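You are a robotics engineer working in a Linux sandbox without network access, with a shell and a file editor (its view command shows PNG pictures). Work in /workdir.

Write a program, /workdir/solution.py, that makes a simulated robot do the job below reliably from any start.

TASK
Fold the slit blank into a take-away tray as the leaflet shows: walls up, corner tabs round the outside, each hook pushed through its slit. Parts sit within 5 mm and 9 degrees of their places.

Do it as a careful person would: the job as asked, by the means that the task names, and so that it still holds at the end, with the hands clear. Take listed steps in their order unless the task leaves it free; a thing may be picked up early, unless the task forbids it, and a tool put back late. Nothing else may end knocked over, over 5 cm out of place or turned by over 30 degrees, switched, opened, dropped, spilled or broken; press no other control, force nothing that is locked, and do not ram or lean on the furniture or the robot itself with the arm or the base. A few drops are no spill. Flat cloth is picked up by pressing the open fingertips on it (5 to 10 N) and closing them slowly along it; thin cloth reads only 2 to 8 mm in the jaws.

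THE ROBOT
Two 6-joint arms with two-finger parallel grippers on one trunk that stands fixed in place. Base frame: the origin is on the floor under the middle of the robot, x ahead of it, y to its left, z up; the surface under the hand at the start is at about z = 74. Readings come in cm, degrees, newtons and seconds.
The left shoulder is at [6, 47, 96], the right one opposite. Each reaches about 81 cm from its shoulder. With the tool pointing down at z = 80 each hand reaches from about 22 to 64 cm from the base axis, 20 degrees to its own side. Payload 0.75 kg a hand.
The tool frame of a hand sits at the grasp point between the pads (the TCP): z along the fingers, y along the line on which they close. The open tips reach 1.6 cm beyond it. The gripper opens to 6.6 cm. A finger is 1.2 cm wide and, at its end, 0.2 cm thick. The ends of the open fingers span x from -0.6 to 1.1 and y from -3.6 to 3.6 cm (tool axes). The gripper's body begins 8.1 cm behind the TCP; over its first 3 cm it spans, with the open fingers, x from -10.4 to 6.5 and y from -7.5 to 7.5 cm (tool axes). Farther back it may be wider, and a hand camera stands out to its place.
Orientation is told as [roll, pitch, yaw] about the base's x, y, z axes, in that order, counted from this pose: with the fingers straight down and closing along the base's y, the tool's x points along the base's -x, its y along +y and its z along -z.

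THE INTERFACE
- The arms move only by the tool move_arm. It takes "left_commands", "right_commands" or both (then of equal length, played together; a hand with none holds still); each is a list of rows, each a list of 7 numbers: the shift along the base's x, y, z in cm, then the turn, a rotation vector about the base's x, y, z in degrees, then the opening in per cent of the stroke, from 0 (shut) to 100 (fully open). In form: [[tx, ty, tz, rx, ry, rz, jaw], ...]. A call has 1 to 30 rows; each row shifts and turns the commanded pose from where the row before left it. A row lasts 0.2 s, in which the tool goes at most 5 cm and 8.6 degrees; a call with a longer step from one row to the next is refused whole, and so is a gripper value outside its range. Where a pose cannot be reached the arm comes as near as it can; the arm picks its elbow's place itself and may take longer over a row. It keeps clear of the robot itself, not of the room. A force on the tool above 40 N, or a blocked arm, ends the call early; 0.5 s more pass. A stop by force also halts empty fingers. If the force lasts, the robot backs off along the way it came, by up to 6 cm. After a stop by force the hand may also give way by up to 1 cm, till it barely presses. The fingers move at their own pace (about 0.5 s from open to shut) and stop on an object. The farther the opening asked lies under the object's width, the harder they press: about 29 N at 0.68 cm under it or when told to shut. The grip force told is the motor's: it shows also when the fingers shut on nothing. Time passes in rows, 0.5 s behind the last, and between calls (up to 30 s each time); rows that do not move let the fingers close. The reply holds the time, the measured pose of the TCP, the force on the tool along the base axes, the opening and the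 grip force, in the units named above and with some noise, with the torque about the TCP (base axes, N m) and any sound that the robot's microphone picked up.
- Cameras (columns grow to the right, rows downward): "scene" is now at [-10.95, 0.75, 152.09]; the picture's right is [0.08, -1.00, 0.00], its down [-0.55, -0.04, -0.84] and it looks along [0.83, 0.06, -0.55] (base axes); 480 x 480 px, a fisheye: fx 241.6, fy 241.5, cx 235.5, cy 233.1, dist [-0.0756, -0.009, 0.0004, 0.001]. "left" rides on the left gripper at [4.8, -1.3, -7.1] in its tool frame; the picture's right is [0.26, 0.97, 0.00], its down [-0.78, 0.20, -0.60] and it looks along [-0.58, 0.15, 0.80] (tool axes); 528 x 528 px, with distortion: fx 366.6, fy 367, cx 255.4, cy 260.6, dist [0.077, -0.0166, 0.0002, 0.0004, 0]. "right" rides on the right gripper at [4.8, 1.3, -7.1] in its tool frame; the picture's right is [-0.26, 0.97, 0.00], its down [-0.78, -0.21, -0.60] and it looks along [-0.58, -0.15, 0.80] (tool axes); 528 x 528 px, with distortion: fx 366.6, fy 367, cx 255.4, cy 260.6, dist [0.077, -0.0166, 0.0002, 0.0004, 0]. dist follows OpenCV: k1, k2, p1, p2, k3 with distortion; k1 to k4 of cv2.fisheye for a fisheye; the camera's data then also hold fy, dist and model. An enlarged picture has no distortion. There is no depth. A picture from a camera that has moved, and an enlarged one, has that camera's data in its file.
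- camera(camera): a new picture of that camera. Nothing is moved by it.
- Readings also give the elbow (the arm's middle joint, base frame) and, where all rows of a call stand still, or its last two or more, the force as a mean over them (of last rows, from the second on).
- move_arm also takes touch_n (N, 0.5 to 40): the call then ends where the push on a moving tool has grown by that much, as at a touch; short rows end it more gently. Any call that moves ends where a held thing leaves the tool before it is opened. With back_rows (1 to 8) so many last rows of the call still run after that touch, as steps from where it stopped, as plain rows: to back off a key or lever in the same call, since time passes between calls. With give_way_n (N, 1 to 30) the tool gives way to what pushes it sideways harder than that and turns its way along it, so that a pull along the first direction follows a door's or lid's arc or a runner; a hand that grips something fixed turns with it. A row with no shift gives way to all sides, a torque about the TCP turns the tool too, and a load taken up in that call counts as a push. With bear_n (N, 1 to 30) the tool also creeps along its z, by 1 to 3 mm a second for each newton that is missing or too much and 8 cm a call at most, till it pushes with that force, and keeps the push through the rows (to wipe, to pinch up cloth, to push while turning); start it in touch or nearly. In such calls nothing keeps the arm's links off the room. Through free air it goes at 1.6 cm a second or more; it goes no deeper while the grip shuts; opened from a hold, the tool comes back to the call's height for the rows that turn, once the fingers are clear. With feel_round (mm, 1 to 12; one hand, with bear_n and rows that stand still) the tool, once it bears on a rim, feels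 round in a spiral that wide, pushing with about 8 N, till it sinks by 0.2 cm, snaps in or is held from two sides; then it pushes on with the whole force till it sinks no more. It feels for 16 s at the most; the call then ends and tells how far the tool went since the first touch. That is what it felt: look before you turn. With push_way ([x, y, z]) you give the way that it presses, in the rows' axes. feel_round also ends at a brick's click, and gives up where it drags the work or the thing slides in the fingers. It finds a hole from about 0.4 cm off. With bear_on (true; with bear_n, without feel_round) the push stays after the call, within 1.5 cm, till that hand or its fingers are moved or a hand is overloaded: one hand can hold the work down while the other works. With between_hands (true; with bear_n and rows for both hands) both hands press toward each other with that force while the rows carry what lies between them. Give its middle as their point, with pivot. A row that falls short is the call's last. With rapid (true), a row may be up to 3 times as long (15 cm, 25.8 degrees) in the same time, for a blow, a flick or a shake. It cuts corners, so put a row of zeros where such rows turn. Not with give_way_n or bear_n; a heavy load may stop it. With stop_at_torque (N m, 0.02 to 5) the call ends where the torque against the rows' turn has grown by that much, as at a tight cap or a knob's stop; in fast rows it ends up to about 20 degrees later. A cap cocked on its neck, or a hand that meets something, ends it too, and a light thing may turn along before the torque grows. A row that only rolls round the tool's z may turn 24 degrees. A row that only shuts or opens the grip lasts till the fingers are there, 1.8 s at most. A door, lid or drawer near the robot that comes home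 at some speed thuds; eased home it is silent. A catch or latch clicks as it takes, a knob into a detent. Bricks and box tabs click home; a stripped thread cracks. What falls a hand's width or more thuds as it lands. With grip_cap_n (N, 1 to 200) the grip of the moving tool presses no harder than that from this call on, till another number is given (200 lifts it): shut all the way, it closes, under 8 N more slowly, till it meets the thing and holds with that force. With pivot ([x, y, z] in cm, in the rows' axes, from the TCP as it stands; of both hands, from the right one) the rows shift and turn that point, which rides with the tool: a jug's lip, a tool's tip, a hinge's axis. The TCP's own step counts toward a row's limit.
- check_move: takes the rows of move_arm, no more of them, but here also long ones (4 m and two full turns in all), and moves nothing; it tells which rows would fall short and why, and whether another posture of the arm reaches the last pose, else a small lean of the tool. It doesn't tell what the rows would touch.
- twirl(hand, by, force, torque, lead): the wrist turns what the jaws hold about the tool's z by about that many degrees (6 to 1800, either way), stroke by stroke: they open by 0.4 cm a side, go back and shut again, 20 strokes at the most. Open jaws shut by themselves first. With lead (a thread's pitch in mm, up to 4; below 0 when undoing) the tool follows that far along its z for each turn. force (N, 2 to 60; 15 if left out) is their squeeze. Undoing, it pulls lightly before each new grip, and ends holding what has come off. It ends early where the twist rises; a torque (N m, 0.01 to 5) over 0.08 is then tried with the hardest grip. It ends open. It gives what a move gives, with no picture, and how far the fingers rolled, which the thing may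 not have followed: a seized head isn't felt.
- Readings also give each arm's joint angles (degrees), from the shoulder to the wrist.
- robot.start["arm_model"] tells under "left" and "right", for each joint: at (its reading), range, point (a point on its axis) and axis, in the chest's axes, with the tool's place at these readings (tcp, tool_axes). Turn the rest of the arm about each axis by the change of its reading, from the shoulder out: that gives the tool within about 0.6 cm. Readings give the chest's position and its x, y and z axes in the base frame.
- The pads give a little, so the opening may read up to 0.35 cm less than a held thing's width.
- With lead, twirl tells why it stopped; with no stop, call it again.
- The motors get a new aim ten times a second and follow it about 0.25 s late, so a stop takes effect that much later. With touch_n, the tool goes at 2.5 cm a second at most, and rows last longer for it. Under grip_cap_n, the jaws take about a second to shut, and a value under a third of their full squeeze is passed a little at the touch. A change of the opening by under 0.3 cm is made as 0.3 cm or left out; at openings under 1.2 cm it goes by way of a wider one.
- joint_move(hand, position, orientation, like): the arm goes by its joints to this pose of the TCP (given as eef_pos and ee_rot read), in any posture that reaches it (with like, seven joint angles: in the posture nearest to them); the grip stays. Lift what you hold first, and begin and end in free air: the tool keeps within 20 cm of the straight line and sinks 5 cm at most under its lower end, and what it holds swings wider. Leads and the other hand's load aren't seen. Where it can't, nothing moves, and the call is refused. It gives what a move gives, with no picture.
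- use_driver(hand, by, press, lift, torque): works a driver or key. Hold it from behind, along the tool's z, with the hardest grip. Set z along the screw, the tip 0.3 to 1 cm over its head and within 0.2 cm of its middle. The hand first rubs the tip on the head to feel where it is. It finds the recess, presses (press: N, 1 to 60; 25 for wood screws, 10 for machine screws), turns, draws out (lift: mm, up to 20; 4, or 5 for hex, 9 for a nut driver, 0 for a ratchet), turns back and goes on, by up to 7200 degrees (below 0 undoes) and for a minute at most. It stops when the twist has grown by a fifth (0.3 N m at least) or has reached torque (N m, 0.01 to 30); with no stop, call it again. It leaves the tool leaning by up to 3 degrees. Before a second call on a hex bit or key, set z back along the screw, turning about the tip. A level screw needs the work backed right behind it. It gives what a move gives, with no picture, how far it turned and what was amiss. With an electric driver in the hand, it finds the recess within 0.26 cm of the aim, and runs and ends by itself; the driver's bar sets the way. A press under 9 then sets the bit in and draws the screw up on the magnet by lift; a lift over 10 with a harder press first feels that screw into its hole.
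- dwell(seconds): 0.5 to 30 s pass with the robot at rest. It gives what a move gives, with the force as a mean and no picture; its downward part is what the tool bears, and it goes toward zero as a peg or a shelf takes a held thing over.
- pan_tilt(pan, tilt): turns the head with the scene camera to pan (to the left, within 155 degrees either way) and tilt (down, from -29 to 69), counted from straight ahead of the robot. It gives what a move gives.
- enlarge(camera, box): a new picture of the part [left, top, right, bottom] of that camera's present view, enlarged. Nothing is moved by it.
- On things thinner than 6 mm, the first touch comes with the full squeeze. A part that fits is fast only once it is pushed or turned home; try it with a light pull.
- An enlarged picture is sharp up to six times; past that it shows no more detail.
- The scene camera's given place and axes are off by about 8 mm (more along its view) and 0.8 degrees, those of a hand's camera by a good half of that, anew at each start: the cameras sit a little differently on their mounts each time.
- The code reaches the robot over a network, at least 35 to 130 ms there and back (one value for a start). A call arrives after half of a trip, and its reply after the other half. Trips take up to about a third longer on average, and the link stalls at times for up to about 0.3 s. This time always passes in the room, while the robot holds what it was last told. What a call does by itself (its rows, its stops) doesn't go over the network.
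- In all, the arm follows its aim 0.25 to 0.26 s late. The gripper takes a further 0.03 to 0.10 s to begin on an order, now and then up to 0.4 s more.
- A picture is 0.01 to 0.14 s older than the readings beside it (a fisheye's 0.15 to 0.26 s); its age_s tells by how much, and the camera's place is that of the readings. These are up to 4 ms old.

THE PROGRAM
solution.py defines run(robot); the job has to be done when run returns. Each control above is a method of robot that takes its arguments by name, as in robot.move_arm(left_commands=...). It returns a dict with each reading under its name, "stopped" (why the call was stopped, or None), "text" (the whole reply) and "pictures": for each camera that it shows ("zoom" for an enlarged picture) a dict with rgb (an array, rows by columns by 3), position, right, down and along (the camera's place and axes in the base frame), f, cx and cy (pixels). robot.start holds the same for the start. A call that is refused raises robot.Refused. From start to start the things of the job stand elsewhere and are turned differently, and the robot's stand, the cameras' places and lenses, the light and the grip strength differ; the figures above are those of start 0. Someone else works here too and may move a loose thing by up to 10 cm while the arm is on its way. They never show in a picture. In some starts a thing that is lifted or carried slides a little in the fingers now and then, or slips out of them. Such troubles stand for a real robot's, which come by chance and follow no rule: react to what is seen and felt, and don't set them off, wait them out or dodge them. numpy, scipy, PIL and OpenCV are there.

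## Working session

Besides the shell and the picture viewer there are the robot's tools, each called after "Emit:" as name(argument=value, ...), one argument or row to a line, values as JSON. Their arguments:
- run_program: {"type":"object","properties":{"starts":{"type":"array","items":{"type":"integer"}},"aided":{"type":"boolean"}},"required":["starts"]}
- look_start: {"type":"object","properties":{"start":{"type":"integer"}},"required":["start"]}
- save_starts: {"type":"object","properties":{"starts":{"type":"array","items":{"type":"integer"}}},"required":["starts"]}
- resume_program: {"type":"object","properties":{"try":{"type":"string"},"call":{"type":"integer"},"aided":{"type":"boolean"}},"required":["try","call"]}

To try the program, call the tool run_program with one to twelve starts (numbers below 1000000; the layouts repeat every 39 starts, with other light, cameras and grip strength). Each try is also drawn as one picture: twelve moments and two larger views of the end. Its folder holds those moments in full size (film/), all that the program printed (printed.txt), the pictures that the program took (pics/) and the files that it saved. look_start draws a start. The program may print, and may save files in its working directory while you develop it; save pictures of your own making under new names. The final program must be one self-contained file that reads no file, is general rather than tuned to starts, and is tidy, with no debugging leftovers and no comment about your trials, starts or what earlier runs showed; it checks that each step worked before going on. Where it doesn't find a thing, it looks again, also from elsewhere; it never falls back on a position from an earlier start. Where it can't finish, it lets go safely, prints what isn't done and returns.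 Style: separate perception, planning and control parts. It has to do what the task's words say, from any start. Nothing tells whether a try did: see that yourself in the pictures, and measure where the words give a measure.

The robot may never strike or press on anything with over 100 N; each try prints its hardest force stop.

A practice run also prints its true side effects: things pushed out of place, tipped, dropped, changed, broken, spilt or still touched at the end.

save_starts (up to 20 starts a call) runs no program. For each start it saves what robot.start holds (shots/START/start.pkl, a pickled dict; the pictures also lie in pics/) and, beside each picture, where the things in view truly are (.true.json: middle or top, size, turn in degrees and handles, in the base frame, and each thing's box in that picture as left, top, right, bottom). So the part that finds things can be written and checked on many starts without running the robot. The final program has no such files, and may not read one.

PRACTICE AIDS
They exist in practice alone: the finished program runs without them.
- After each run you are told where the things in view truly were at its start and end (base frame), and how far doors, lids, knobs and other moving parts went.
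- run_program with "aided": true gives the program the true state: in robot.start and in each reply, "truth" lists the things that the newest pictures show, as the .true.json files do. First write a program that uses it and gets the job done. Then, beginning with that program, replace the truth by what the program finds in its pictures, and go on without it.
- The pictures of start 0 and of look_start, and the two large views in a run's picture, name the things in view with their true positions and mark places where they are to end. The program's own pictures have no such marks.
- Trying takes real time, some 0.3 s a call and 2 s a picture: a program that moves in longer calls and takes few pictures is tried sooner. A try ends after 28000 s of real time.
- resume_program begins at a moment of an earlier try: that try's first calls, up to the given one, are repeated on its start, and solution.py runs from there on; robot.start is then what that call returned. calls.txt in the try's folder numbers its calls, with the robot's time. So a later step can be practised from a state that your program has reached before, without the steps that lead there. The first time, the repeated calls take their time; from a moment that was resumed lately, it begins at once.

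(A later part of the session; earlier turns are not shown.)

Emit:
run_program(
  starts=[62,64,66,68,69,71,72,73,74,75,76,77],
  aided=true,
)

```text
start 62: the program ran to its end; ended at 1267 s after 874 calls; force stops 0; side effects: none; picture: runs/075_start62/film.png
truly, at the start (base frame, cm): slit tray blank middle [34.4, 6.0, 74.1], turned -105.0 degrees; slit tray blank back right corner tab middle [42.4, -13.7, 74.1], turned to 0.0 degrees (shut 90.0, open 0.0); slit tray blank back right hook middle [41.8, -15.8, 74.1], turned to 0.0 degrees (shut 90.0, open 0.0); slit tray blank right end wall middle [29.9, -10.3, 74.1], turned to 0.0 degrees (shut 90.0, open 0.0); slit tray blank left end wall middle [38.9, 22.3, 74.1], turned to 0.0 degrees (shut 90.0, open 0.0); slit tray blank front left corner tab middle [26.4, 25.7, 74.1], turned to 0.0 degrees (shut 90.0, open 0.0); slit tray blank back side wall middle [46.7, 2.6, 74.1], turned to 0.0 degrees (shut 90.0, open 0.0); slit tray blank back left corner tab middle [51.4, 18.8, 74.1], turned to 0.0 degrees (shut 90.0, open 0.0); slit tray blank back left hook middle [51.9, 20.9, 74.1], turned to 0.0 degrees (shut 90.0, open 0.0); slit tray blank front side wall middle [22.1, 9.4, 74.1], turned to 0.0 degrees (shut 90.0, open 0.0); tray leaflet middle [68.3, -1.0, 87.3], turned -72.0 degrees
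truly, at the end (base frame, cm): slit tray blank middle [37.4, -0.4, 74.1], turned -78.0 degrees; slit tray blank front right corner tab middle [31.4, -17.4, 76.1], turned to 89.8 degrees (shut 90.0, open 0.0); slit tray blank front right hook middle [32.9, -16.5, 76.1], turned to 92.5 degrees (shut 90.0, open 0.0); slit tray blank left end wall middle [34.2, 14.3, 76.0], turned to 89.4 degrees (shut 90.0, open 0.0); slit tray blank right end wall middle [40.5, -15.2, 76.0], turned to 89.4 degrees (shut 90.0, open 0.0); slit tray blank back left hook middle [41.8, 15.7, 76.1], turned to 92.3 degrees (shut 90.0, open 0.0); slit tray blank back left corner tab middle [43.3, 16.5, 76.1], turned to 89.4 degrees (shut 90.0, open 0.0); slit tray blank front left hook middle [26.7, 12.5, 76.1], turned to 91.8 degrees (shut 90.0, open 0.0); slit tray blank front left corner tab middle [25.0, 12.6, 76.1], turned to 89.6 degrees (shut 90.0, open 0.0); slit tray blank back right hook middle [48.0, -13.3, 76.1], turned to 92.5 degrees (shut 90.0, open 0.0); slit tray blank back right corner tab middle [49.7, -13.5, 76.1], turned to 90.1 degrees (shut 90.0, open 0.0); slit tray blank front side wall middle [26.7, -2.7, 76.0], turned to 90.7 degrees (shut 90.0, open 0.0); slit tray blank back side wall middle [48.0, 1.8, 76.0], turned to 90.9 degrees (shut 90.0, open 0.0)
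truly, parts that move: slit tray blank back right corner tab turns from 90 (shut) to 0 (open) degrees: 0 at the start, 0 to 90.2 on the way, 90.1 at the end; slit tray blank back right hook turns from 90 (shut) to 0 (open) degrees: 0 at the start, 0 to 172 on the way, 92.5 at the end; slit tray blank right end wall turns from 90 (shut) to 0 (open) degrees: 0 at the start, -1.6 to 167.1 on the way, 89.4 at the end; slit tray blank left end wall turns from 90 (shut) to 0 (open) degrees: 0 at the start, 0 to 171.9 on the way, 89.4 at the end; slit tray blank front left corner tab turns from 90 (shut) to 0 (open) degrees: 0 at the start, 0 to 90.2 on the way, 89.6 at the end; slit tray blank back side wall turns from 90 (shut) to 0 (open) degrees: 0 at the start, 0 to 90.9 on the way, 90.9 at the end; slit tray blank back left corner tab turns from 90 (shut) to 0 (open) degrees: 0 at the start, 0 to 90.2 on the way, 89.4 at the end; slit tray blank back left hook turns from 90 (shut) to 0 (open) degrees: 0 at the start, -0.1 to 172 on the way, 92.3 at the end
The tray is folded and all four hooks hold.
END calls 874 pics 101 3643s E+=89 E-=89 S+=91 S-=91 T++=90 T+-=90 T-+=89 T--=90 H++=92 H+-=92 H-+=92 H--=92

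start 64: the program ran to its end; ended at 1286 s after 873 calls; force stops 0; side effects: none; picture: runs/075_start64/film.png
truly, at the start (base frame, cm): slit tray blank middle [38.0, -2.4, 74.1], turned -79.0 degrees; slit tray blank left end wall middle [34.8, 14.3, 74.1], turned to 0.0 degrees (shut 90.0, open 0.0); slit tray blank right end wall middle [41.3, -19.0, 74.1], turned to 0.0 degrees (shut 90.0, open 0.0); slit tray blank front right corner tab middle [28.6, -21.3, 74.1], turned to 0.0 degrees (shut 90.0, open 0.0); slit tray blank back left corner tab middle [47.5, 16.6, 74.1], turned to 0.0 degrees (shut 90.0, open 0.0); slit tray blank back left hook middle [47.0, 18.8, 74.1], turned to 0.0 degrees (shut 90.0, open 0.0); slit tray blank front side wall middle [25.5, -4.8, 74.1], turned to 0.0 degrees (shut 90.0, open 0.0); slit tray blank back right hook middle [54.4, -18.5, 74.1], turned to 0.0 degrees (shut 90.0, open 0.0); slit tray blank back right corner tab middle [54.0, -16.4, 74.1], turned to 0.0 degrees (shut 90.0, open 0.0); slit tray blank back side wall middle [50.6, 0.1, 74.1], turned to 0.0 degrees (shut 90.0, open 0.0); tray leaflet middle [68.9, -6.0, 87.3], turned -96.0 degrees
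truly, at the end (base frame, cm): slit tray blank middle [35.3, -2.3, 74.1], turned -90.0 degrees; slit tray blank front right corner tab middle [25.8, -17.5, 76.1], turned to 89.6 degrees (shut 90.0, open 0.0); slit tray blank right end wall middle [35.2, -17.4, 76.0], turned to 89.4 degrees (shut 90.0, open 0.0); slit tray blank front right hook middle [27.5, -17.1, 76.1], turned to 90.4 degrees (shut 90.0, open 0.0); slit tray blank front left corner tab middle [26.0, 13.1, 76.1], turned to 89.4 degrees (shut 90.0, open 0.0); slit tray blank back right hook middle [42.8, -17.2, 76.1], turned to 90.4 degrees (shut 90.0, open 0.0); slit tray blank front left hook middle [27.7, 12.6, 76.1], turned to 93.5 degrees (shut 90.0, open 0.0); slit tray blank back right corner tab middle [44.5, -17.7, 76.1], turned to 89.9 degrees (shut 90.0, open 0.0); slit tray blank left end wall middle [35.4, 12.8, 76.0], turned to 89.4 degrees (shut 90.0, open 0.0); slit tray blank back left hook middle [43.1, 12.4, 76.1], turned to 90.6 degrees (shut 90.0, open 0.0); slit tray blank back left corner tab middle [44.8, 12.9, 76.1], turned to 90.1 degrees (shut 90.0, open 0.0); slit tray blank front side wall middle [24.4, -2.2, 76.0], turned to 90.4 degrees (shut 90.0, open 0.0); slit tray blank back side wall middle [46.2, -2.4, 76.0], turned to 90.9 degrees (shut 90.0, open 0.0)
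truly, parts that move: slit tray blank left end wall turns from 90 (shut) to 0 (open) degrees: 0 at the start, 0 to 172 on the way, 89.4 at the end; slit tray blank right end wall turns from 90 (shut) to 0 (open) degrees: 0 at the start, 0 to 166.9 on the way, 89.4 at the end; slit tray blank front right corner tab turns from 90 (shut) to 0 (open) degrees: 0 at the start, 0 to 90.3 on the way, 89.6 at the end; slit tray blank back left corner tab turns from 90 (shut) to 0 (open) degrees: 0 at the start, 0 to 90.3 on the way, 90.1 at the end; slit tray blank back left hook turns from 90 (shut) to 0 (open) degrees: 0 at the start, -0.4 to 172 on the way, 90.6 at the end; slit tray blank front side wall turns from 90 (shut) to 0 (open) degrees: 0 at the start, 0 to 90.9 on the way, 90.4 at the end; slit tray blank back right hook turns from 90 (shut) to 0 (open) degrees: 0 at the start, 0 to 172 on the way, 90.4 at the end; slit tray blank back right corner tab turns from 90 (shut) to 0 (open) degrees: 0 at the start, 0 to 90.3 on the way, 89.9 at the end
The tray is folded and all four hooks hold.
END calls 873 pics 101 3678s E+=89 E-=89 S+=91 S-=90 T++=90 T+-=90 T-+=90 T--=89 H++=90 H+-=90 H-+=91 H--=94

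start 66: the program ran to its end; ended at 1358 s after 903 calls; force stops 0; side effects: none; picture: runs/075_start66/film.png
truly, at the start (base frame, cm): slit tray blank middle [39.6, 4.8, 74.1], turned -121.0 degrees; slit tray blank right end wall middle [30.8, -9.6, 74.1], turned to 0.0 degrees (shut 90.0, open 0.0); slit tray blank back right hook middle [40.8, -18.1, 74.1], turned to 0.0 degrees (shut 90.0, open 0.0); slit tray blank back right corner tab middle [41.9, -16.2, 74.1], turned to 0.0 degrees (shut 90.0, open 0.0); slit tray blank front left corner tab middle [37.3, 25.9, 74.1], turned to 0.0 degrees (shut 90.0, open 0.0); slit tray blank front left hook middle [38.5, 27.8, 74.1], turned to 0.0 degrees (shut 90.0, open 0.0); slit tray blank front side wall middle [28.7, 11.5, 74.1], turned to 0.0 degrees (shut 90.0, open 0.0); slit tray blank left end wall middle [48.4, 19.3, 74.1], turned to 0.0 degrees (shut 90.0, open 0.0); slit tray blank back side wall middle [50.5, -1.8, 74.1], turned to 0.0 degrees (shut 90.0, open 0.0); slit tray blank back left corner tab middle [59.4, 12.5, 74.1], turned to 0.0 degrees (shut 90.0, open 0.0); slit tray blank back left hook middle [60.5, 14.4, 74.1], turned to 0.0 degrees (shut 90.0, open 0.0); tray leaflet middle [71.4, -12.2, 87.3], turned -81.0 degrees
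truly, at the end (base frame, cm): slit tray blank middle [35.3, -2.0, 74.1], turned -91.0 degrees; slit tray blank front right corner tab middle [25.7, -17.2, 76.1], turned to 89.5 degrees (shut 90.0, open 0.0); slit tray blank front right hook middle [27.3, -16.7, 76.1], turned to 92.3 degrees (shut 90.0, open 0.0); slit tray blank right end wall middle [35.0, -17.1, 76.0], turned to 89.4 degrees (shut 90.0, open 0.0); slit tray blank back right hook middle [42.7, -17.0, 76.1], turned to 92.4 degrees (shut 90.0, open 0.0); slit tray blank front left corner tab middle [26.2, 13.4, 76.1], turned to 89.7 degrees (shut 90.0, open 0.0); slit tray blank back right corner tab middle [44.4, -17.5, 76.1], turned to 89.9 degrees (shut 90.0, open 0.0); slit tray blank front left hook middle [27.8, 12.9, 76.1], turned to 93.3 degrees (shut 90.0, open 0.0); slit tray blank left end wall middle [35.5, 13.0, 76.0], turned to 89.5 degrees (shut 90.0, open 0.0); slit tray blank back left hook middle [43.2, 12.6, 76.1], turned to 91.0 degrees (shut 90.0, open 0.0); slit tray blank back left corner tab middle [44.9, 13.1, 76.1], turned to 90.3 degrees (shut 90.0, open 0.0); slit tray blank front side wall middle [24.4, -1.9, 76.0], turned to 90.4 degrees (shut 90.0, open 0.0); slit tray blank back side wall middle [46.2, -2.2, 76.0], turned to 90.9 degrees (shut 90.0, open 0.0)
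truly, parts that move: slit tray blank right end wall turns from 90 (shut) to 0 (open) degrees: 0 at the start, 0 to 172 on the way, 89.4 at the end; slit tray blank back right hook turns from 90 (shut) to 0 (open) degrees: 0 at the start, 0 to 172 on the way, 92.4 at the end; slit tray blank back right corner tab turns from 90 (shut) to 0 (open) degrees: 0 at the start, 0 to 90.2 on the way, 89.9 at the end; slit tray blank front left corner tab turns from 90 (shut) to 0 (open) degrees: 0 at the start, 0 to 90.4 on the way, 89.7 at the end; slit tray blank front left hook turns from 90 (shut) to 0 (open) degrees: 0 at the start, 0 to 172 on the way, 93.3 at the end; slit tray blank front side wall turns from 90 (shut) to 0 (open) degrees: 0 at the start, 0 to 90.9 on the way, 90.4 at the end; slit tray blank left end wall turns from 90 (shut) to 0 (open) degrees: 0 at the start, -0.3 to 169.8 on the way, 89.5 at the end; slit tray blank back side wall turns from 90 (shut) to 0 (open) degrees: 0 at the start, 0 to 90.9 on the way, 90.9 at the end
The tray is folded and all four hooks hold.
END calls 903 pics 102 3856s E+=89 E-=90 S+=91 S-=90 T++=90 T+-=90 T-+=90 T--=90 H++=92 H+-=92 H-+=91 H--=93

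start 68: the program ran to its end; ended at 1532 s after 1076 calls; force stops 0; side effects: none; picture: runs/075_start68/film.png
truly, at the start (base frame, cm): slit tray blank middle [29.7, -4.5, 74.1], turned -121.0 degrees; slit tray blank left end wall middle [38.6, 9.9, 74.1], turned to 0.0 degrees (shut 90.0, open 0.0); slit tray blank front left corner tab middle [27.5, 16.6, 74.1], turned to 0.0 degrees (shut 90.0, open 0.0); slit tray blank front left hook middle [28.6, 18.4, 74.1], turned to 0.0 degrees (shut 90.0, open 0.0); slit tray blank back right corner tab middle [32.0, -25.6, 74.1], turned to 0.0 degrees (shut 90.0, open 0.0); slit tray blank right end wall middle [20.9, -19.0, 74.1], turned to 0.0 degrees (shut 90.0, open 0.0); slit tray blank back right hook middle [30.8, -27.5, 74.1], turned to 0.0 degrees (shut 90.0, open 0.0); slit tray blank back side wall middle [40.6, -11.2, 74.1], turned to 0.0 degrees (shut 90.0, open 0.0); slit tray blank front side wall middle [18.8, 2.1, 74.1], turned to 0.0 degrees (shut 90.0, open 0.0); slit tray blank back left corner tab middle [49.5, 3.1, 74.1], turned to 0.0 degrees (shut 90.0, open 0.0); slit tray blank back left hook middle [50.6, 5.0, 74.1], turned to 0.0 degrees (shut 90.0, open 0.0); tray leaflet middle [69.7, -1.4, 87.3], turned -120.0 degrees
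truly, at the end (base frame, cm): slit tray blank middle [37.1, 0.5, 74.1], turned -109.0 degrees; slit tray blank front left corner tab middle [33.2, 18.0, 76.1], turned to 89.5 degrees (shut 90.0, open 0.0); slit tray blank front left hook middle [34.6, 17.0, 76.1], turned to 93.1 degrees (shut 90.0, open 0.0); slit tray blank back right corner tab middle [40.9, -17.1, 76.1], turned to 89.8 degrees (shut 90.0, open 0.0); slit tray blank back right hook middle [39.5, -16.0, 76.1], turned to 90.1 degrees (shut 90.0, open 0.0); slit tray blank right end wall middle [32.1, -13.8, 76.0], turned to 89.4 degrees (shut 90.0, open 0.0); slit tray blank left end wall middle [42.0, 14.7, 76.0], turned to 89.4 degrees (shut 90.0, open 0.0); slit tray blank front right hook middle [24.9, -11.1, 76.1], turned to 92.4 degrees (shut 90.0, open 0.0); slit tray blank front right corner tab middle [23.2, -11.0, 76.1], turned to 89.3 degrees (shut 90.0, open 0.0); slit tray blank back left hook middle [49.1, 12.0, 76.1], turned to 90.2 degrees (shut 90.0, open 0.0); slit tray blank back left corner tab middle [50.9, 11.9, 76.1], turned to 90.1 degrees (shut 90.0, open 0.0); slit tray blank front side wall middle [26.8, 4.0, 76.0], turned to 90.3 degrees (shut 90.0, open 0.0); slit tray blank back side wall middle [47.3, -3.1, 76.0], turned to 90.9 degrees (shut 90.0, open 0.0)
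truly, parts that move: slit tray blank left end wall turns from 90 (shut) to 0 (open) degrees: 0 at the start, -1 to 172 on the way, 89.4 at the end; slit tray blank front left corner tab turns from 90 (shut) to 0 (open) degrees: 0 at the start, 0 to 90.2 on the way, 89.5 at the end; slit tray blank front left hook turns from 90 (shut) to 0 (open) degrees: 0 at the start, 0 to 172 on the way, 93.1 at the end; slit tray blank back right corner tab turns from 90 (shut) to 0 (open) degrees: 0 at the start, 0 to 90.2 on the way, 89.8 at the end; slit tray blank right end wall turns from 90 (shut) to 0 (open) degrees: 0 at the start, 0 to 162.8 on the way, 89.4 at the end; slit tray blank back right hook turns from 90 (shut) to 0 (open) degrees: 0 at the start, 0 to 172 on the way, 90.1 at the end; slit tray blank back side wall turns from 90 (shut) to 0 (open) degrees: 0 at the start, 0 to 90.9 on the way, 90.9 at the end; slit tray blank front side wall turns from 90 (shut) to 0 (open) degrees: 0 at the start, 0 to 91 on the way, 90.3 at the end
The tray is folded and all four hooks hold.
END calls 1076 pics 119 4149s E+=89 E-=89 S+=91 S-=90 T++=90 T+-=89 T-+=90 T--=90 H++=90 H+-=92 H-+=90 H--=93

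start 69: the program ran to its end; ended at 1445 s after 946 calls; force stops 0; side effects: none; picture: runs/075_start69/film.png
truly, at the start (base frame, cm): slit tray blank middle [39.8, -0.1, 74.1], turned -101.0 degrees; slit tray blank right end wall middle [36.5, -16.7, 74.1], turned to 0.0 degrees (shut 90.0, open 0.0); slit tray blank front right corner tab middle [23.8, -14.1, 74.1], turned to 0.0 degrees (shut 90.0, open 0.0); slit tray blank front left corner tab middle [30.4, 18.9, 74.1], turned to 0.0 degrees (shut 90.0, open 0.0); slit tray blank front left hook middle [30.8, 21.1, 74.1], turned to 0.0 degrees (shut 90.0, open 0.0); slit tray blank left end wall middle [43.1, 16.6, 74.1], turned to 0.0 degrees (shut 90.0, open 0.0); slit tray blank front side wall middle [27.2, 2.4, 74.1], turned to 0.0 degrees (shut 90.0, open 0.0); slit tray blank back right corner tab middle [49.2, -19.1, 74.1], turned to 0.0 degrees (shut 90.0, open 0.0); slit tray blank back right hook middle [48.7, -21.2, 74.1], turned to 0.0 degrees (shut 90.0, open 0.0); slit tray blank back side wall middle [52.3, -2.5, 74.1], turned to 0.0 degrees (shut 90.0, open 0.0); slit tray blank back left corner tab middle [55.7, 13.9, 74.1], turned to 0.0 degrees (shut 90.0, open 0.0); slit tray blank back left hook middle [56.1, 16.1, 74.1], turned to 0.0 degrees (shut 90.0, open 0.0); tray leaflet middle [73.0, 6.2, 87.3], turned -90.0 degrees
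truly, at the end (base frame, cm): slit tray blank middle [37.3, 3.8, 74.1], turned -91.0 degrees; slit tray blank front left corner tab middle [28.1, 19.2, 76.1], turned to 89.5 degrees (shut 90.0, open 0.0); slit tray blank front left hook middle [29.7, 18.7, 76.1], turned to 95.1 degrees (shut 90.0, open 0.0); slit tray blank left end wall middle [37.4, 18.8, 76.0], turned to 89.4 degrees (shut 90.0, open 0.0); slit tray blank back left hook middle [45.1, 18.5, 76.1], turned to 92.3 degrees (shut 90.0, open 0.0); slit tray blank back left corner tab middle [46.8, 19.0, 76.1], turned to 89.9 degrees (shut 90.0, open 0.0); slit tray blank front right corner tab middle [27.8, -11.5, 76.1], turned to 89.5 degrees (shut 90.0, open 0.0); slit tray blank front right hook middle [29.4, -11.0, 76.1], turned to 92.3 degrees (shut 90.0, open 0.0); slit tray blank right end wall middle [37.1, -11.3, 76.0], turned to 89.4 degrees (shut 90.0, open 0.0); slit tray blank back right hook middle [44.8, -11.1, 76.1], turned to 90.2 degrees (shut 90.0, open 0.0); slit tray blank back right corner tab middle [46.5, -11.6, 76.1], turned to 90.2 degrees (shut 90.0, open 0.0); slit tray blank front side wall middle [26.4, 3.9, 76.0], turned to 90.4 degrees (shut 90.0, open 0.0); slit tray blank back side wall middle [48.2, 3.7, 76.0], turned to 90.9 degrees (shut 90.0, open 0.0)
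truly, parts that move: slit tray blank right end wall turns from 90 (shut) to 0 (open) degrees: 0 at the start, 0 to 168.8 on the way, 89.4 at the end; slit tray blank front right corner tab turns from 90 (shut) to 0 (open) degrees: 0 at the start, 0 to 90.1 on the way, 89.5 at the end; slit tray blank front left corner tab turns from 90 (shut) to 0 (open) degrees: 0 at the start, 0 to 90.4 on the way, 89.5 at the end; slit tray blank front left hook turns from 90 (shut) to 0 (open) degrees: 0 at the start, 0 to 172 on the way, 95.1 at the end; slit tray blank left end wall turns from 90 (shut) to 0 (open) degrees: 0 at the start, 0 to 167.7 on the way, 89.4 at the end; slit tray blank front side wall turns from 90 (shut) to 0 (open) degrees: 0 at the start, 0 to 90.9 on the way, 90.4 at the end; slit tray blank back right corner tab turns from 90 (shut) to 0 (open) degrees: 0 at the start, 0 to 90.3 on the way, 90.2 at the end; slit tray blank back right hook turns from 90 (shut) to 0 (open) degrees: 0 at the start, 0 to 172 on the way, 90.2 at the end
The tray is folded and all four hooks hold.
END calls 946 pics 107 3947s E+=89 E-=89 S+=91 S-=90 T++=90 T+-=90 T-+=90 T--=90 H++=90 H+-=92 H-+=92 H--=95

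start 71: the program ran to its end; ended at 1432 s after 1001 calls; force stops 0; side effects: none; picture: runs/075_start71/film.png
truly, at the start (base frame, cm): slit tray blank middle [34.2, 7.1, 74.1], turned -99.0 degrees; slit tray blank right end wall middle [31.7, -9.7, 74.1], turned to 0.0 degrees (shut 90.0, open 0.0); slit tray blank back left hook middle [49.8, 24.0, 74.1], turned to 0.0 degrees (shut 90.0, open 0.0); slit tray blank back right corner tab middle [44.5, -11.5, 74.1], turned to 0.0 degrees (shut 90.0, open 0.0); slit tray blank back right hook middle [44.1, -13.6, 74.1], turned to 0.0 degrees (shut 90.0, open 0.0); slit tray blank left end wall middle [36.7, 23.9, 74.1], turned to 0.0 degrees (shut 90.0, open 0.0); slit tray blank back left corner tab middle [49.5, 21.8, 74.1], turned to 0.0 degrees (shut 90.0, open 0.0); slit tray blank back side wall middle [46.8, 5.2, 74.1], turned to 0.0 degrees (shut 90.0, open 0.0); slit tray blank front side wall middle [21.6, 9.0, 74.1], turned to 0.0 degrees (shut 90.0, open 0.0); slit tray blank front left corner tab middle [23.9, 25.6, 74.1], turned to 0.0 degrees (shut 90.0, open 0.0); tray leaflet middle [66.0, 3.2, 87.3], turned -98.0 degrees
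truly, at the end (base frame, cm): slit tray blank middle [36.3, -2.1, 74.1], turned -97.0 degrees; slit tray blank right end wall middle [34.5, -17.1, 76.0], turned to 89.4 degrees (shut 90.0, open 0.0); slit tray blank front right hook middle [26.9, -15.9, 76.1], turned to 92.7 degrees (shut 90.0, open 0.0); slit tray blank front right corner tab middle [25.1, -16.2, 76.1], turned to 89.6 degrees (shut 90.0, open 0.0); slit tray blank back right hook middle [42.1, -17.8, 76.1], turned to 92.2 degrees (shut 90.0, open 0.0); slit tray blank front left corner tab middle [28.8, 14.2, 76.1], turned to 89.8 degrees (shut 90.0, open 0.0); slit tray blank back right corner tab middle [43.7, -18.4, 76.1], turned to 89.3 degrees (shut 90.0, open 0.0); slit tray blank front left hook middle [30.4, 13.5, 76.1], turned to 90.8 degrees (shut 90.0, open 0.0); slit tray blank left end wall middle [38.1, 12.9, 76.0], turned to 89.4 degrees (shut 90.0, open 0.0); slit tray blank back left hook middle [45.7, 11.7, 76.1], turned to 90.6 degrees (shut 90.0, open 0.0); slit tray blank back left corner tab middle [47.4, 12.0, 76.1], turned to 90.1 degrees (shut 90.0, open 0.0); slit tray blank front side wall middle [25.5, -0.8, 76.0], turned to 90.7 degrees (shut 90.0, open 0.0); slit tray blank back side wall middle [47.1, -3.4, 76.0], turned to 90.9 degrees (shut 90.0, open 0.0)
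truly, parts that move: slit tray blank right end wall turns from 90 (shut) to 0 (open) degrees: 0 at the start, 0 to 172 on the way, 89.4 at the end; slit tray blank back left hook turns from 90 (shut) to 0 (open) degrees: 0 at the start, -0.4 to 172 on the way, 90.6 at the end; slit tray blank back right corner tab turns from 90 (shut) to 0 (open) degrees: 0 at the start, 0 to 90.2 on the way, 89.3 at the end; slit tray blank back right hook turns from 90 (shut) to 0 (open) degrees: 0 at the start, 0 to 172 on the way, 92.2 at the end; slit tray blank left end wall turns from 90 (shut) to 0 (open) degrees: 0 at the start, -0.5 to 168.2 on the way, 89.4 at the end; slit tray blank back left corner tab turns from 90 (shut) to 0 (open) degrees: 0 at the start, 0 to 90.2 on the way, 90.1 at the end; slit tray blank back side wall turns from 90 (shut) to 0 (open) degrees: 0 at the start, 0 to 90.9 on the way, 90.9 at the end; slit tray blank front side wall turns from 90 (shut) to 0 (open) degrees: 0 at the start, 0 to 90.9 on the way, 90.7 at the end
The tray is folded and all four hooks hold.
END calls 1001 pics 110 3931s E+=89 E-=89 S+=91 S-=91 T++=89 T+-=90 T-+=90 T--=90 H++=92 H+-=93 H-+=91 H--=91

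start 72: the program ran to its end; ended at 1465 s after 985 calls; force stops 0; side effects: none; picture: runs/075_start72/film.png
truly, at the start (base frame, cm): slit tray blank middle [35.4, 0.8, 74.1], turned -87.0 degrees; slit tray blank right end wall middle [36.3, -16.1, 74.1], turned to 0.0 degrees (shut 90.0, open 0.0); slit tray blank front right corner tab middle [23.4, -16.7, 74.1], turned to 0.0 degrees (shut 90.0, open 0.0); slit tray blank left end wall middle [34.4, 17.8, 74.1], turned to 0.0 degrees (shut 90.0, open 0.0); slit tray blank front side wall middle [22.6, 0.1, 74.1], turned to 0.0 degrees (shut 90.0, open 0.0); slit tray blank back right corner tab middle [49.2, -15.2, 74.1], turned to 0.0 degrees (shut 90.0, open 0.0); slit tray blank back right hook middle [49.3, -17.4, 74.1], turned to 0.0 degrees (shut 90.0, open 0.0); slit tray blank back left hook middle [47.1, 20.6, 74.1], turned to 0.0 degrees (shut 90.0, open 0.0); slit tray blank back left corner tab middle [47.3, 18.4, 74.1], turned to 0.0 degrees (shut 90.0, open 0.0); slit tray blank back side wall middle [48.1, 1.6, 74.1], turned to 0.0 degrees (shut 90.0, open 0.0); tray leaflet middle [74.6, -3.2, 87.3], turned -98.0 degrees
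truly, at the end (base frame, cm): slit tray blank middle [37.6, -1.8, 74.1], turned -73.0 degrees; slit tray blank front right corner tab middle [33.2, -19.2, 76.1], turned to 89.4 degrees (shut 90.0, open 0.0); slit tray blank front right hook middle [34.6, -18.2, 76.1], turned to 92.3 degrees (shut 90.0, open 0.0); slit tray blank right end wall middle [42.0, -16.2, 76.0], turned to 89.4 degrees (shut 90.0, open 0.0); slit tray blank back left corner tab middle [42.0, 15.6, 76.1], turned to 90.0 degrees (shut 90.0, open 0.0); slit tray blank left end wall middle [33.1, 12.6, 76.0], turned to 89.5 degrees (shut 90.0, open 0.0); slit tray blank back left hook middle [40.5, 14.6, 76.1], turned to 91.9 degrees (shut 90.0, open 0.0); slit tray blank front left hook middle [25.8, 10.1, 76.1], turned to 92.1 degrees (shut 90.0, open 0.0); slit tray blank front left corner tab middle [24.1, 10.1, 76.1], turned to 89.5 degrees (shut 90.0, open 0.0); slit tray blank back right hook middle [49.3, -13.6, 76.1], turned to 92.8 degrees (shut 90.0, open 0.0); slit tray blank back right corner tab middle [51.1, -13.6, 76.1], turned to 90.1 degrees (shut 90.0, open 0.0); slit tray blank front side wall middle [27.2, -5.0, 76.0], turned to 90.3 degrees (shut 90.0, open 0.0); slit tray blank back side wall middle [48.0, 1.4, 76.0], turned to 90.9 degrees (shut 90.0, open 0.0)
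truly, parts that move: slit tray blank right end wall turns from 90 (shut) to 0 (open) degrees: 0 at the start, -0.6 to 170.3 on the way, 89.4 at the end; slit tray blank front right corner tab turns from 90 (shut) to 0 (open) degrees: 0 at the start, -0.1 to 90.2 on the way, 89.4 at the end; slit tray blank left end wall turns from 90 (shut) to 0 (open) degrees: 0 at the start, 0 to 172 on the way, 89.5 at the end; slit tray blank front side wall turns from 90 (shut) to 0 (open) degrees: 0 at the start, 0 to 90.9 on the way, 90.3 at the end; slit tray blank back right corner tab turns from 90 (shut) to 0 (open) degrees: 0 at the start, 0 to 90.2 on the way, 90.1 at the end; slit tray blank back right hook turns from 90 (shut) to 0 (open) degrees: 0 at the start, 0 to 172 on the way, 92.8 at the end; slit tray blank back left hook turns from 90 (shut) to 0 (open) degrees: 0 at the start, 0 to 172 on the way, 91.9 at the end; slit tray blank back left corner tab turns from 90 (shut) to 0 (open) degrees: 0 at the start, 0 to 90.3 on the way, 90 at the end
The tray is folded and all four hooks hold.
END calls 985 pics 109 4002s E+=89 E-=90 S+=91 S-=90 T++=90 T+-=89 T-+=90 T--=90 H++=93 H+-=92 H-+=92 H--=92

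start 73: the program ran to its end; ended at 1578 s after 1058 calls; force stops 1, the hardest at 40 N; side effects: none; picture: runs/075_start73/film.png
truly, at the start (base frame, cm): slit tray blank middle [39.9, 11.9, 74.1], turned -76.0 degrees; slit tray blank front right corner tab middle [31.2, -7.5, 74.1], turned to 0.0 degrees (shut 90.0, open 0.0); slit tray blank front right hook middle [31.8, -9.6, 74.1], turned to 0.0 degrees (shut 90.0, open 0.0); slit tray blank right end wall middle [43.8, -4.6, 74.1], turned to 0.0 degrees (shut 90.0, open 0.0); slit tray blank left end wall middle [35.9, 28.4, 74.1], turned to 0.0 degrees (shut 90.0, open 0.0); slit tray blank front side wall middle [27.4, 8.9, 74.1], turned to 0.0 degrees (shut 90.0, open 0.0); slit tray blank back left hook middle [48.0, 33.4, 74.1], turned to 0.0 degrees (shut 90.0, open 0.0); slit tray blank back left corner tab middle [48.5, 31.3, 74.1], turned to 0.0 degrees (shut 90.0, open 0.0); slit tray blank back right corner tab middle [56.4, -1.4, 74.1], turned to 0.0 degrees (shut 90.0, open 0.0); slit tray blank back right hook middle [56.9, -3.6, 74.1], turned to 0.0 degrees (shut 90.0, open 0.0); slit tray blank back side wall middle [52.3, 14.9, 74.1], turned to 0.0 degrees (shut 90.0, open 0.0); tray leaflet middle [69.4, 27.2, 87.3], turned -95.0 degrees
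truly, at the end (base frame, cm): slit tray blank middle [35.2, 0.2, 74.1], turned -96.0 degrees; slit tray blank front left corner tab middle [27.6, 16.4, 76.1], turned to 89.4 degrees (shut 90.0, open 0.0); slit tray blank front left hook middle [29.2, 15.8, 76.1], turned to 92.8 degrees (shut 90.0, open 0.0); slit tray blank right end wall middle [33.5, -14.8, 76.0], turned to 89.4 degrees (shut 90.0, open 0.0); slit tray blank left end wall middle [36.9, 15.1, 76.0], turned to 89.4 degrees (shut 90.0, open 0.0); slit tray blank front right hook middle [25.9, -13.7, 76.1], turned to 92.3 degrees (shut 90.0, open 0.0); slit tray blank front right corner tab middle [24.1, -14.0, 76.1], turned to 89.2 degrees (shut 90.0, open 0.0); slit tray blank back right hook middle [41.2, -15.4, 76.1], turned to 92.9 degrees (shut 90.0, open 0.0); slit tray blank back right corner tab middle [42.8, -16.1, 76.1], turned to 89.8 degrees (shut 90.0, open 0.0); slit tray blank back left hook middle [44.5, 14.0, 76.1], turned to 93.0 degrees (shut 90.0, open 0.0); slit tray blank back left corner tab middle [46.2, 14.3, 76.1], turned to 90.1 degrees (shut 90.0, open 0.0); slit tray blank front side wall middle [24.4, 1.4, 76.0], turned to 90.3 degrees (shut 90.0, open 0.0); tray leaflet middle [69.4, 27.2, 87.3], turned -95.0 degrees; slit tray blank back side wall middle [46.0, -1.1, 76.0], turned to 90.9 degrees (shut 90.0, open 0.0)
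truly, parts that move: slit tray blank front right corner tab turns from 90 (shut) to 0 (open) degrees: 0 at the start, 0 to 90.2 on the way, 89.2 at the end; slit tray blank front right hook turns from 90 (shut) to 0 (open) degrees: 0 at the start, 0 to 172 on the way, 92.3 at the end; slit tray blank right end wall turns from 90 (shut) to 0 (open) degrees: 0 at the start, 0 to 172 on the way, 89.4 at the end; slit tray blank left end wall turns from 90 (shut) to 0 (open) degrees: 0 at the start, 0 to 171.5 on the way, 89.4 at the end; slit tray blank front side wall turns from 90 (shut) to 0 (open) degrees: 0 at the start, 0 to 90.9 on the way, 90.3 at the end; slit tray blank back left hook turns from 90 (shut) to 0 (open) degrees: 0 at the start, 0 to 172 on the way, 93 at the end; slit tray blank back left corner tab turns from 90 (shut) to 0 (open) degrees: 0 at the start, 0 to 90.2 on the way, 90.1 at the end; slit tray blank back right corner tab turns from 90 (shut) to 0 (open) degrees: 0 at the start, 0 to 90.2 on the way, 89.8 at the end
The tray is folded and all four hooks hold.
END calls 1058 pics 116 4217s E+=89 E-=89 S+=91 S-=90 T++=90 T+-=89 T-+=90 T--=89 H++=93 H+-=92 H-+=93 H--=93

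start 74: the program ran to its end; ended at 1597 s after 1112 calls; force stops 0; side effects: none; picture: runs/075_start74/film.png
truly, at the start (base frame, cm): slit tray blank middle [41.0, 9.5, 74.1], turned -109.0 degrees; slit tray blank right end wall middle [35.5, -6.6, 74.1], turned to 0.0 degrees (shut 90.0, open 0.0); slit tray blank front right corner tab middle [23.3, -2.3, 74.1], turned to 0.0 degrees (shut 90.0, open 0.0); slit tray blank front left corner tab middle [34.2, 29.6, 74.1], turned to 0.0 degrees (shut 90.0, open 0.0); slit tray blank front left hook middle [34.9, 31.6, 74.1], turned to 0.0 degrees (shut 90.0, open 0.0); slit tray blank back right corner tab middle [47.7, -10.6, 74.1], turned to 0.0 degrees (shut 90.0, open 0.0); slit tray blank left end wall middle [46.4, 25.5, 74.1], turned to 0.0 degrees (shut 90.0, open 0.0); slit tray blank back right hook middle [47.0, -12.7, 74.1], turned to 0.0 degrees (shut 90.0, open 0.0); slit tray blank front side wall middle [28.9, 13.6, 74.1], turned to 0.0 degrees (shut 90.0, open 0.0); slit tray blank back side wall middle [53.1, 5.3, 74.1], turned to 0.0 degrees (shut 90.0, open 0.0); slit tray blank back left corner tab middle [58.6, 21.2, 74.1], turned to 0.0 degrees (shut 90.0, open 0.0); slit tray blank back left hook middle [59.3, 23.3, 74.1], turned to 0.0 degrees (shut 90.0, open 0.0); tray leaflet middle [73.6, 10.4, 87.3], turned -98.0 degrees
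truly, at the end (base frame, cm): slit tray blank middle [36.9, 1.8, 74.1], turned -84.0 degrees; slit tray blank left end wall middle [35.4, 16.8, 76.0], turned to 89.5 degrees (shut 90.0, open 0.0); slit tray blank front left corner tab middle [26.0, 16.1, 76.1], turned to 89.4 degrees (shut 90.0, open 0.0); slit tray blank front left hook middle [27.8, 15.8, 76.1], turned to 90.4 degrees (shut 90.0, open 0.0); slit tray blank front right corner tab middle [29.1, -14.3, 76.1], turned to 90.0 degrees (shut 90.0, open 0.0); slit tray blank front right hook middle [30.7, -13.7, 76.1], turned to 90.0 degrees (shut 90.0, open 0.0); slit tray blank back left hook middle [43.1, 17.3, 76.1], turned to 93.8 degrees (shut 90.0, open 0.0); slit tray blank back left corner tab middle [44.7, 18.0, 76.1], turned to 89.8 degrees (shut 90.0, open 0.0); slit tray blank right end wall middle [38.4, -13.2, 76.0], turned to 89.4 degrees (shut 90.0, open 0.0); slit tray blank back right hook middle [46.0, -12.1, 76.1], turned to 90.1 degrees (shut 90.0, open 0.0); slit tray blank back right corner tab middle [47.7, -12.5, 76.1], turned to 90.2 degrees (shut 90.0, open 0.0); slit tray blank front side wall middle [26.1, 0.7, 76.0], turned to 90.7 degrees (shut 90.0, open 0.0); slit tray blank back side wall middle [47.7, 2.9, 76.0], turned to 90.9 degrees (shut 90.0, open 0.0)
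truly, parts that move: slit tray blank right end wall turns from 90 (shut) to 0 (open) degrees: 0 at the start, 0 to 170.8 on the way, 89.4 at the end; slit tray blank front right corner tab turns from 90 (shut) to 0 (open) degrees: 0 at the start, 0 to 90.3 on the way, 90 at the end; slit tray blank front left corner tab turns from 90 (shut) to 0 (open) degrees: 0 at the start, -0.1 to 90.1 on the way, 89.4 at the end; slit tray blank front left hook turns from 90 (shut) to 0 (open) degrees: 0 at the start, 0 to 172 on the way, 90.4 at the end; slit tray blank back right corner tab turns from 90 (shut) to 0 (open) degrees: 0 at the start, 0 to 90.3 on the way, 90.2 at the end; slit tray blank left end wall turns from 90 (shut) to 0 (open) degrees: 0 at the start, -2.3 to 172 on the way, 89.5 at the end; slit tray blank back right hook turns from 90 (shut) to 0 (open) degrees: 0 at the start, 0 to 172 on the way, 90.1 at the end; slit tray blank front side wall turns from 90 (shut) to 0 (open) degrees: 0 at the start, 0 to 90.9 on the way, 90.7 at the end
The tray is folded and all four hooks hold.
END calls 1112 pics 125 4273s E+=89 E-=90 S+=91 S-=91 T++=90 T+-=90 T-+=90 T--=89 H++=90 H+-=90 H-+=94 H--=90

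start 75: the program ran to its end; ended at 1579 s after 1055 calls; force stops 0; side effects: none; picture: runs/075_start75/film.png
truly, at the start (base frame, cm): slit tray blank middle [28.7, 4.1, 74.1], turned -81.0 degrees; slit tray blank right end wall middle [31.4, -12.6, 74.1], turned to 0.0 degrees (shut 90.0, open 0.0); slit tray blank back right corner tab middle [44.1, -10.5, 74.1], turned to 0.0 degrees (shut 90.0, open 0.0); slit tray blank back right hook middle [44.4, -12.7, 74.1], turned to 0.0 degrees (shut 90.0, open 0.0); slit tray blank back side wall middle [41.4, 6.1, 74.1], turned to 0.0 degrees (shut 90.0, open 0.0); slit tray blank back left corner tab middle [38.9, 22.8, 74.1], turned to 0.0 degrees (shut 90.0, open 0.0); slit tray blank back left hook middle [38.6, 24.9, 74.1], turned to 0.0 degrees (shut 90.0, open 0.0); slit tray blank left end wall middle [26.1, 20.9, 74.1], turned to 0.0 degrees (shut 90.0, open 0.0); tray leaflet middle [66.9, 9.4, 87.3], turned -70.0 degrees
truly, at the end (base frame, cm): slit tray blank middle [37.1, -1.9, 74.1], turned -74.0 degrees; slit tray blank front right corner tab middle [32.4, -19.3, 76.1], turned to 89.2 degrees (shut 90.0, open 0.0); slit tray blank front right hook middle [33.9, -18.3, 76.1], turned to 92.8 degrees (shut 90.0, open 0.0); slit tray blank right end wall middle [41.3, -16.4, 76.0], turned to 89.4 degrees (shut 90.0, open 0.0); slit tray blank back left corner tab middle [41.7, 15.4, 76.1], turned to 89.9 degrees (shut 90.0, open 0.0); slit tray blank left end wall middle [32.8, 12.5, 76.0], turned to 89.5 degrees (shut 90.0, open 0.0); slit tray blank back left hook middle [40.2, 14.5, 76.1], turned to 93.3 degrees (shut 90.0, open 0.0); slit tray blank front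 left hook middle [25.5, 10.1, 76.1], turned to 92.5 degrees (shut 90.0, open 0.0); slit tray blank front left corner tab middle [23.7, 10.1, 76.1], turned to 89.7 degrees (shut 90.0, open 0.0); slit tray blank back right hook middle [48.6, -13.9, 76.1], turned to 91.1 degrees (shut 90.0, open 0.0); slit tray blank back right corner tab middle [50.4, -13.9, 76.1], turned to 90.1 degrees (shut 90.0, open 0.0); slit tray blank front side wall middle [26.6, -5.0, 76.0], turned to 90.3 degrees (shut 90.0, open 0.0); slit tray blank back side wall middle [47.5, 1.2, 76.0], turned to 90.9 degrees (shut 90.0, open 0.0); tray leaflet middle [66.9, 9.4, 87.3], turned -70.0 degrees
truly, parts that move: slit tray blank right end wall turns from 90 (shut) to 0 (open) degrees: 0 at the start, -1.5 to 163.6 on the way, 89.4 at the end; slit tray blank back right corner tab turns from 90 (shut) to 0 (open) degrees: 0 at the start, 0 to 90.2 on the way, 90.1 at the end; slit tray blank back right hook turns from 90 (shut) to 0 (open) degrees: 0 at the start, -0.2 to 172 on the way, 91.1 at the end; slit tray blank back side wall turns from 90 (shut) to 0 (open) degrees: 0 at the start, 0 to 90.9 on the way, 90.9 at the end; slit tray blank back left corner tab turns from 90 (shut) to 0 (open) degrees: 0 at the start, 0 to 90.3 on the way, 89.9 at the end; slit tray blank back left hook turns from 90 (shut) to 0 (open) degrees: 0 at the start, -0.5 to 172 on the way, 93.3 at the end; slit tray blank left end wall turns from 90 (shut) to 0 (open) degrees: 0 at the start, 0 to 169 on the way, 89.5 at the end; slit tray blank front left corner tab turns from 90 (shut) to 0 (open) degrees: 0 at the start, 0 to 90.4 on the way, 89.7 at the end
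The tray is folded and all four hooks hold.
END calls 1055 pics 117 4216s E+=89 E-=90 S+=91 S-=90 T++=90 T+-=89 T-+=90 T--=90 H++=91 H+-=93 H-+=93 H--=92

start 76: the program ran to its end; ended at 1299 s after 874 calls; force stops 0; side effects: none; picture: runs/075_start76/film.png
truly, at the start (base frame, cm): slit tray blank middle [37.6, -0.1, 74.1], turned -117.0 degrees; slit tray blank left end wall middle [45.4, 14.9, 74.1], turned to 0.0 degrees (shut 90.0, open 0.0); slit tray blank front left corner tab middle [33.8, 20.8, 74.1], turned to 0.0 degrees (shut 90.0, open 0.0); slit tray blank right end wall middle [29.8, -15.2, 74.1], turned to 0.0 degrees (shut 90.0, open 0.0); slit tray blank front left hook middle [34.9, 22.7, 74.1], turned to 0.0 degrees (shut 90.0, open 0.0); slit tray blank back right corner tab middle [41.3, -21.0, 74.1], turned to 0.0 degrees (shut 90.0, open 0.0); slit tray blank back right hook middle [40.3, -22.9, 74.1], turned to 0.0 degrees (shut 90.0, open 0.0); slit tray blank front side wall middle [26.2, 5.7, 74.1], turned to 0.0 degrees (shut 90.0, open 0.0); slit tray blank back side wall middle [48.9, -6.0, 74.1], turned to 0.0 degrees (shut 90.0, open 0.0); slit tray blank back left corner tab middle [56.8, 8.9, 74.1], turned to 0.0 degrees (shut 90.0, open 0.0); slit tray blank back left hook middle [57.8, 10.8, 74.1], turned to 0.0 degrees (shut 90.0, open 0.0); tray leaflet middle [73.5, -0.6, 87.3], turned -119.0 degrees
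truly, at the end (base frame, cm): slit tray blank middle [35.5, -1.0, 74.1], turned -98.0 degrees; slit tray blank right end wall middle [33.3, -15.9, 76.0], turned to 89.4 degrees (shut 90.0, open 0.0); slit tray blank front left corner tab middle [28.4, 15.5, 76.1], turned to 89.5 degrees (shut 90.0, open 0.0); slit tray blank front left hook middle [30.0, 14.8, 76.1], turned to 94.0 degrees (shut 90.0, open 0.0); slit tray blank front right hook middle [25.8, -14.6, 76.1], turned to 92.4 degrees (shut 90.0, open 0.0); slit tray blank back right hook middle [41.0, -16.8, 76.1], turned to 92.5 degrees (shut 90.0, open 0.0); slit tray blank front right corner tab middle [24.0, -14.8, 76.1], turned to 89.6 degrees (shut 90.0, open 0.0); slit tray blank back right corner tab middle [42.6, -17.5, 76.1], turned to 89.8 degrees (shut 90.0, open 0.0); slit tray blank left end wall middle [37.6, 13.9, 76.0], turned to 89.4 degrees (shut 90.0, open 0.0); slit tray blank back left hook middle [45.2, 12.6, 76.1], turned to 93.6 degrees (shut 90.0, open 0.0); slit tray blank back left corner tab middle [46.9, 12.8, 76.1], turned to 90.1 degrees (shut 90.0, open 0.0); slit tray blank front side wall middle [24.7, 0.5, 76.0], turned to 90.5 degrees (shut 90.0, open 0.0); slit tray blank back side wall middle [46.2, -2.6, 76.0], turned to 90.9 degrees (shut 90.0, open 0.0)
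truly, parts that move: slit tray blank left end wall turns from 90 (shut) to 0 (open) degrees: 0 at the start, -0.4 to 172 on the way, 89.4 at the end; slit tray blank front left corner tab turns from 90 (shut) to 0 (open) degrees: 0 at the start, 0 to 90.2 on the way, 89.5 at the end; slit tray blank right end wall turns from 90 (shut) to 0 (open) degrees: 0 at the start, 0 to 171.7 on the way, 89.4 at the end; slit tray blank front left hook turns from 90 (shut) to 0 (open) degrees: 0 at the start, 0 to 172 on the way, 94 at the end; slit tray blank back right corner tab turns from 90 (shut) to 0 (open) degrees: 0 at the start, 0 to 90.2 on the way, 89.8 at the end; slit tray blank back right hook turns from 90 (shut) to 0 (open) degrees: 0 at the start, 0 to 172 on the way, 92.5 at the end; slit tray blank front side wall turns from 90 (shut) to 0 (open) degrees: 0 at the start, 0 to 90.9 on the way, 90.5 at the end; slit tray blank back side wall turns from 90 (shut) to 0 (open) degrees: 0 at the start, 0 to 90.9 on the way, 90.9 at the end
The tray is folded and all four hooks hold.
END calls 874 pics 101 3714s E+=89 E-=89 S+=91 S-=90 T++=90 T+-=90 T-+=90 T--=90 H++=92 H+-=92 H-+=94 H--=94

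start 77: the program ran to its end; ended at 1305 s after 881 calls; force stops 0; side effects: none; picture: runs/075_start77/film.png
truly, at the start (base frame, cm): slit tray blank middle [42.7, 8.9, 74.1], turned -99.0 degrees; slit tray blank left end wall middle [45.5, 25.6, 74.1], turned to 0.0 degrees (shut 90.0, open 0.0); slit tray blank right end wall middle [39.9, -7.9, 74.1], turned to 0.0 degrees (shut 90.0, open 0.0); slit tray blank front right corner tab middle [27.2, -5.6, 74.1], turned to 0.0 degrees (shut 90.0, open 0.0); slit tray blank front side wall middle [30.1, 11.0, 74.1], turned to 0.0 degrees (shut 90.0, open 0.0); slit tray blank back left hook middle [58.5, 25.5, 74.1], turned to 0.0 degrees (shut 90.0, open 0.0); slit tray blank back left corner tab middle [58.2, 23.3, 74.1], turned to 0.0 degrees (shut 90.0, open 0.0); slit tray blank back right corner tab middle [52.7, -9.8, 74.1], turned to 0.0 degrees (shut 90.0, open 0.0); slit tray blank back right hook middle [52.3, -12.0, 74.1], turned to 0.0 degrees (shut 90.0, open 0.0); slit tray blank back side wall middle [55.3, 6.8, 74.1], turned to 0.0 degrees (shut 90.0, open 0.0); tray leaflet middle [77.9, 17.9, 87.3], turned -90.0 degrees
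truly, at the end (base frame, cm): slit tray blank middle [37.1, -4.4, 74.1], turned -89.0 degrees; slit tray blank front right corner tab middle [27.9, -19.9, 76.1], turned to 89.4 degrees (shut 90.0, open 0.0); slit tray blank front right hook middle [29.6, -19.4, 76.1], turned to 90.5 degrees (shut 90.0, open 0.0); slit tray blank right end wall middle [37.3, -19.5, 76.0], turned to 89.4 degrees (shut 90.0, open 0.0); slit tray blank back right hook middle [44.9, -19.2, 76.1], turned to 90.5 degrees (shut 90.0, open 0.0); slit tray blank back right corner tab middle [46.6, -19.7, 76.1], turned to 89.9 degrees (shut 90.0, open 0.0); slit tray blank front left corner tab middle [27.6, 10.8, 76.1], turned to 89.6 degrees (shut 90.0, open 0.0); slit tray blank front left hook middle [29.3, 10.3, 76.1], turned to 90.3 degrees (shut 90.0, open 0.0); slit tray blank left end wall middle [37.0, 10.6, 76.0], turned to 89.4 degrees (shut 90.0, open 0.0); slit tray blank back left hook middle [44.6, 10.4, 76.1], turned to 89.9 degrees (shut 90.0, open 0.0); slit tray blank back left corner tab middle [46.3, 11.0, 76.1], turned to 90.1 degrees (shut 90.0, open 0.0); slit tray blank front side wall middle [26.2, -4.6, 76.0], turned to 90.4 degrees (shut 90.0, open 0.0); slit tray blank back side wall middle [48.0, -4.3, 76.0], turned to 90.9 degrees (shut 90.0, open 0.0)
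truly, parts that move: slit tray blank left end wall turns from 90 (shut) to 0 (open) degrees: 0 at the start, -1.2 to 168.6 on the way, 89.4 at the end; slit tray blank right end wall turns from 90 (shut) to 0 (open) degrees: 0 at the start, 0 to 172 on the way, 89.4 at the end; slit tray blank front right corner tab turns from 90 (shut) to 0 (open) degrees: 0 at the start, 0 to 90.2 on the way, 89.4 at the end; slit tray blank front side wall turns from 90 (shut) to 0 (open) degrees: 0 at the start, 0 to 90.9 on the way, 90.4 at the end; slit tray blank back left hook turns from 90 (shut) to 0 (open) degrees: 0 at the start, -0.3 to 172 on the way, 89.9 at the end; slit tray blank back left corner tab turns from 90 (shut) to 0 (open) degrees: 0 at the start, 0 to 90.2 on the way, 90.1 at the end; slit tray blank back right corner tab turns from 90 (shut) to 0 (open) degrees: 0 at the start, 0 to 90.2 on the way, 89.9 at the end; slit tray blank back right hook turns from 90 (shut) to 0 (open) degrees: 0 at the start, -0.1 to 172 on the way, 90.5 at the end
The tray is folded and all four hooks hold.
END calls 881 pics 101 3698s E+=89 E-=89 S+=91 S-=90 T++=90 T+-=89 T-+=90 T--=90 H++=90 H+-=90 H-+=90 H--=90
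```

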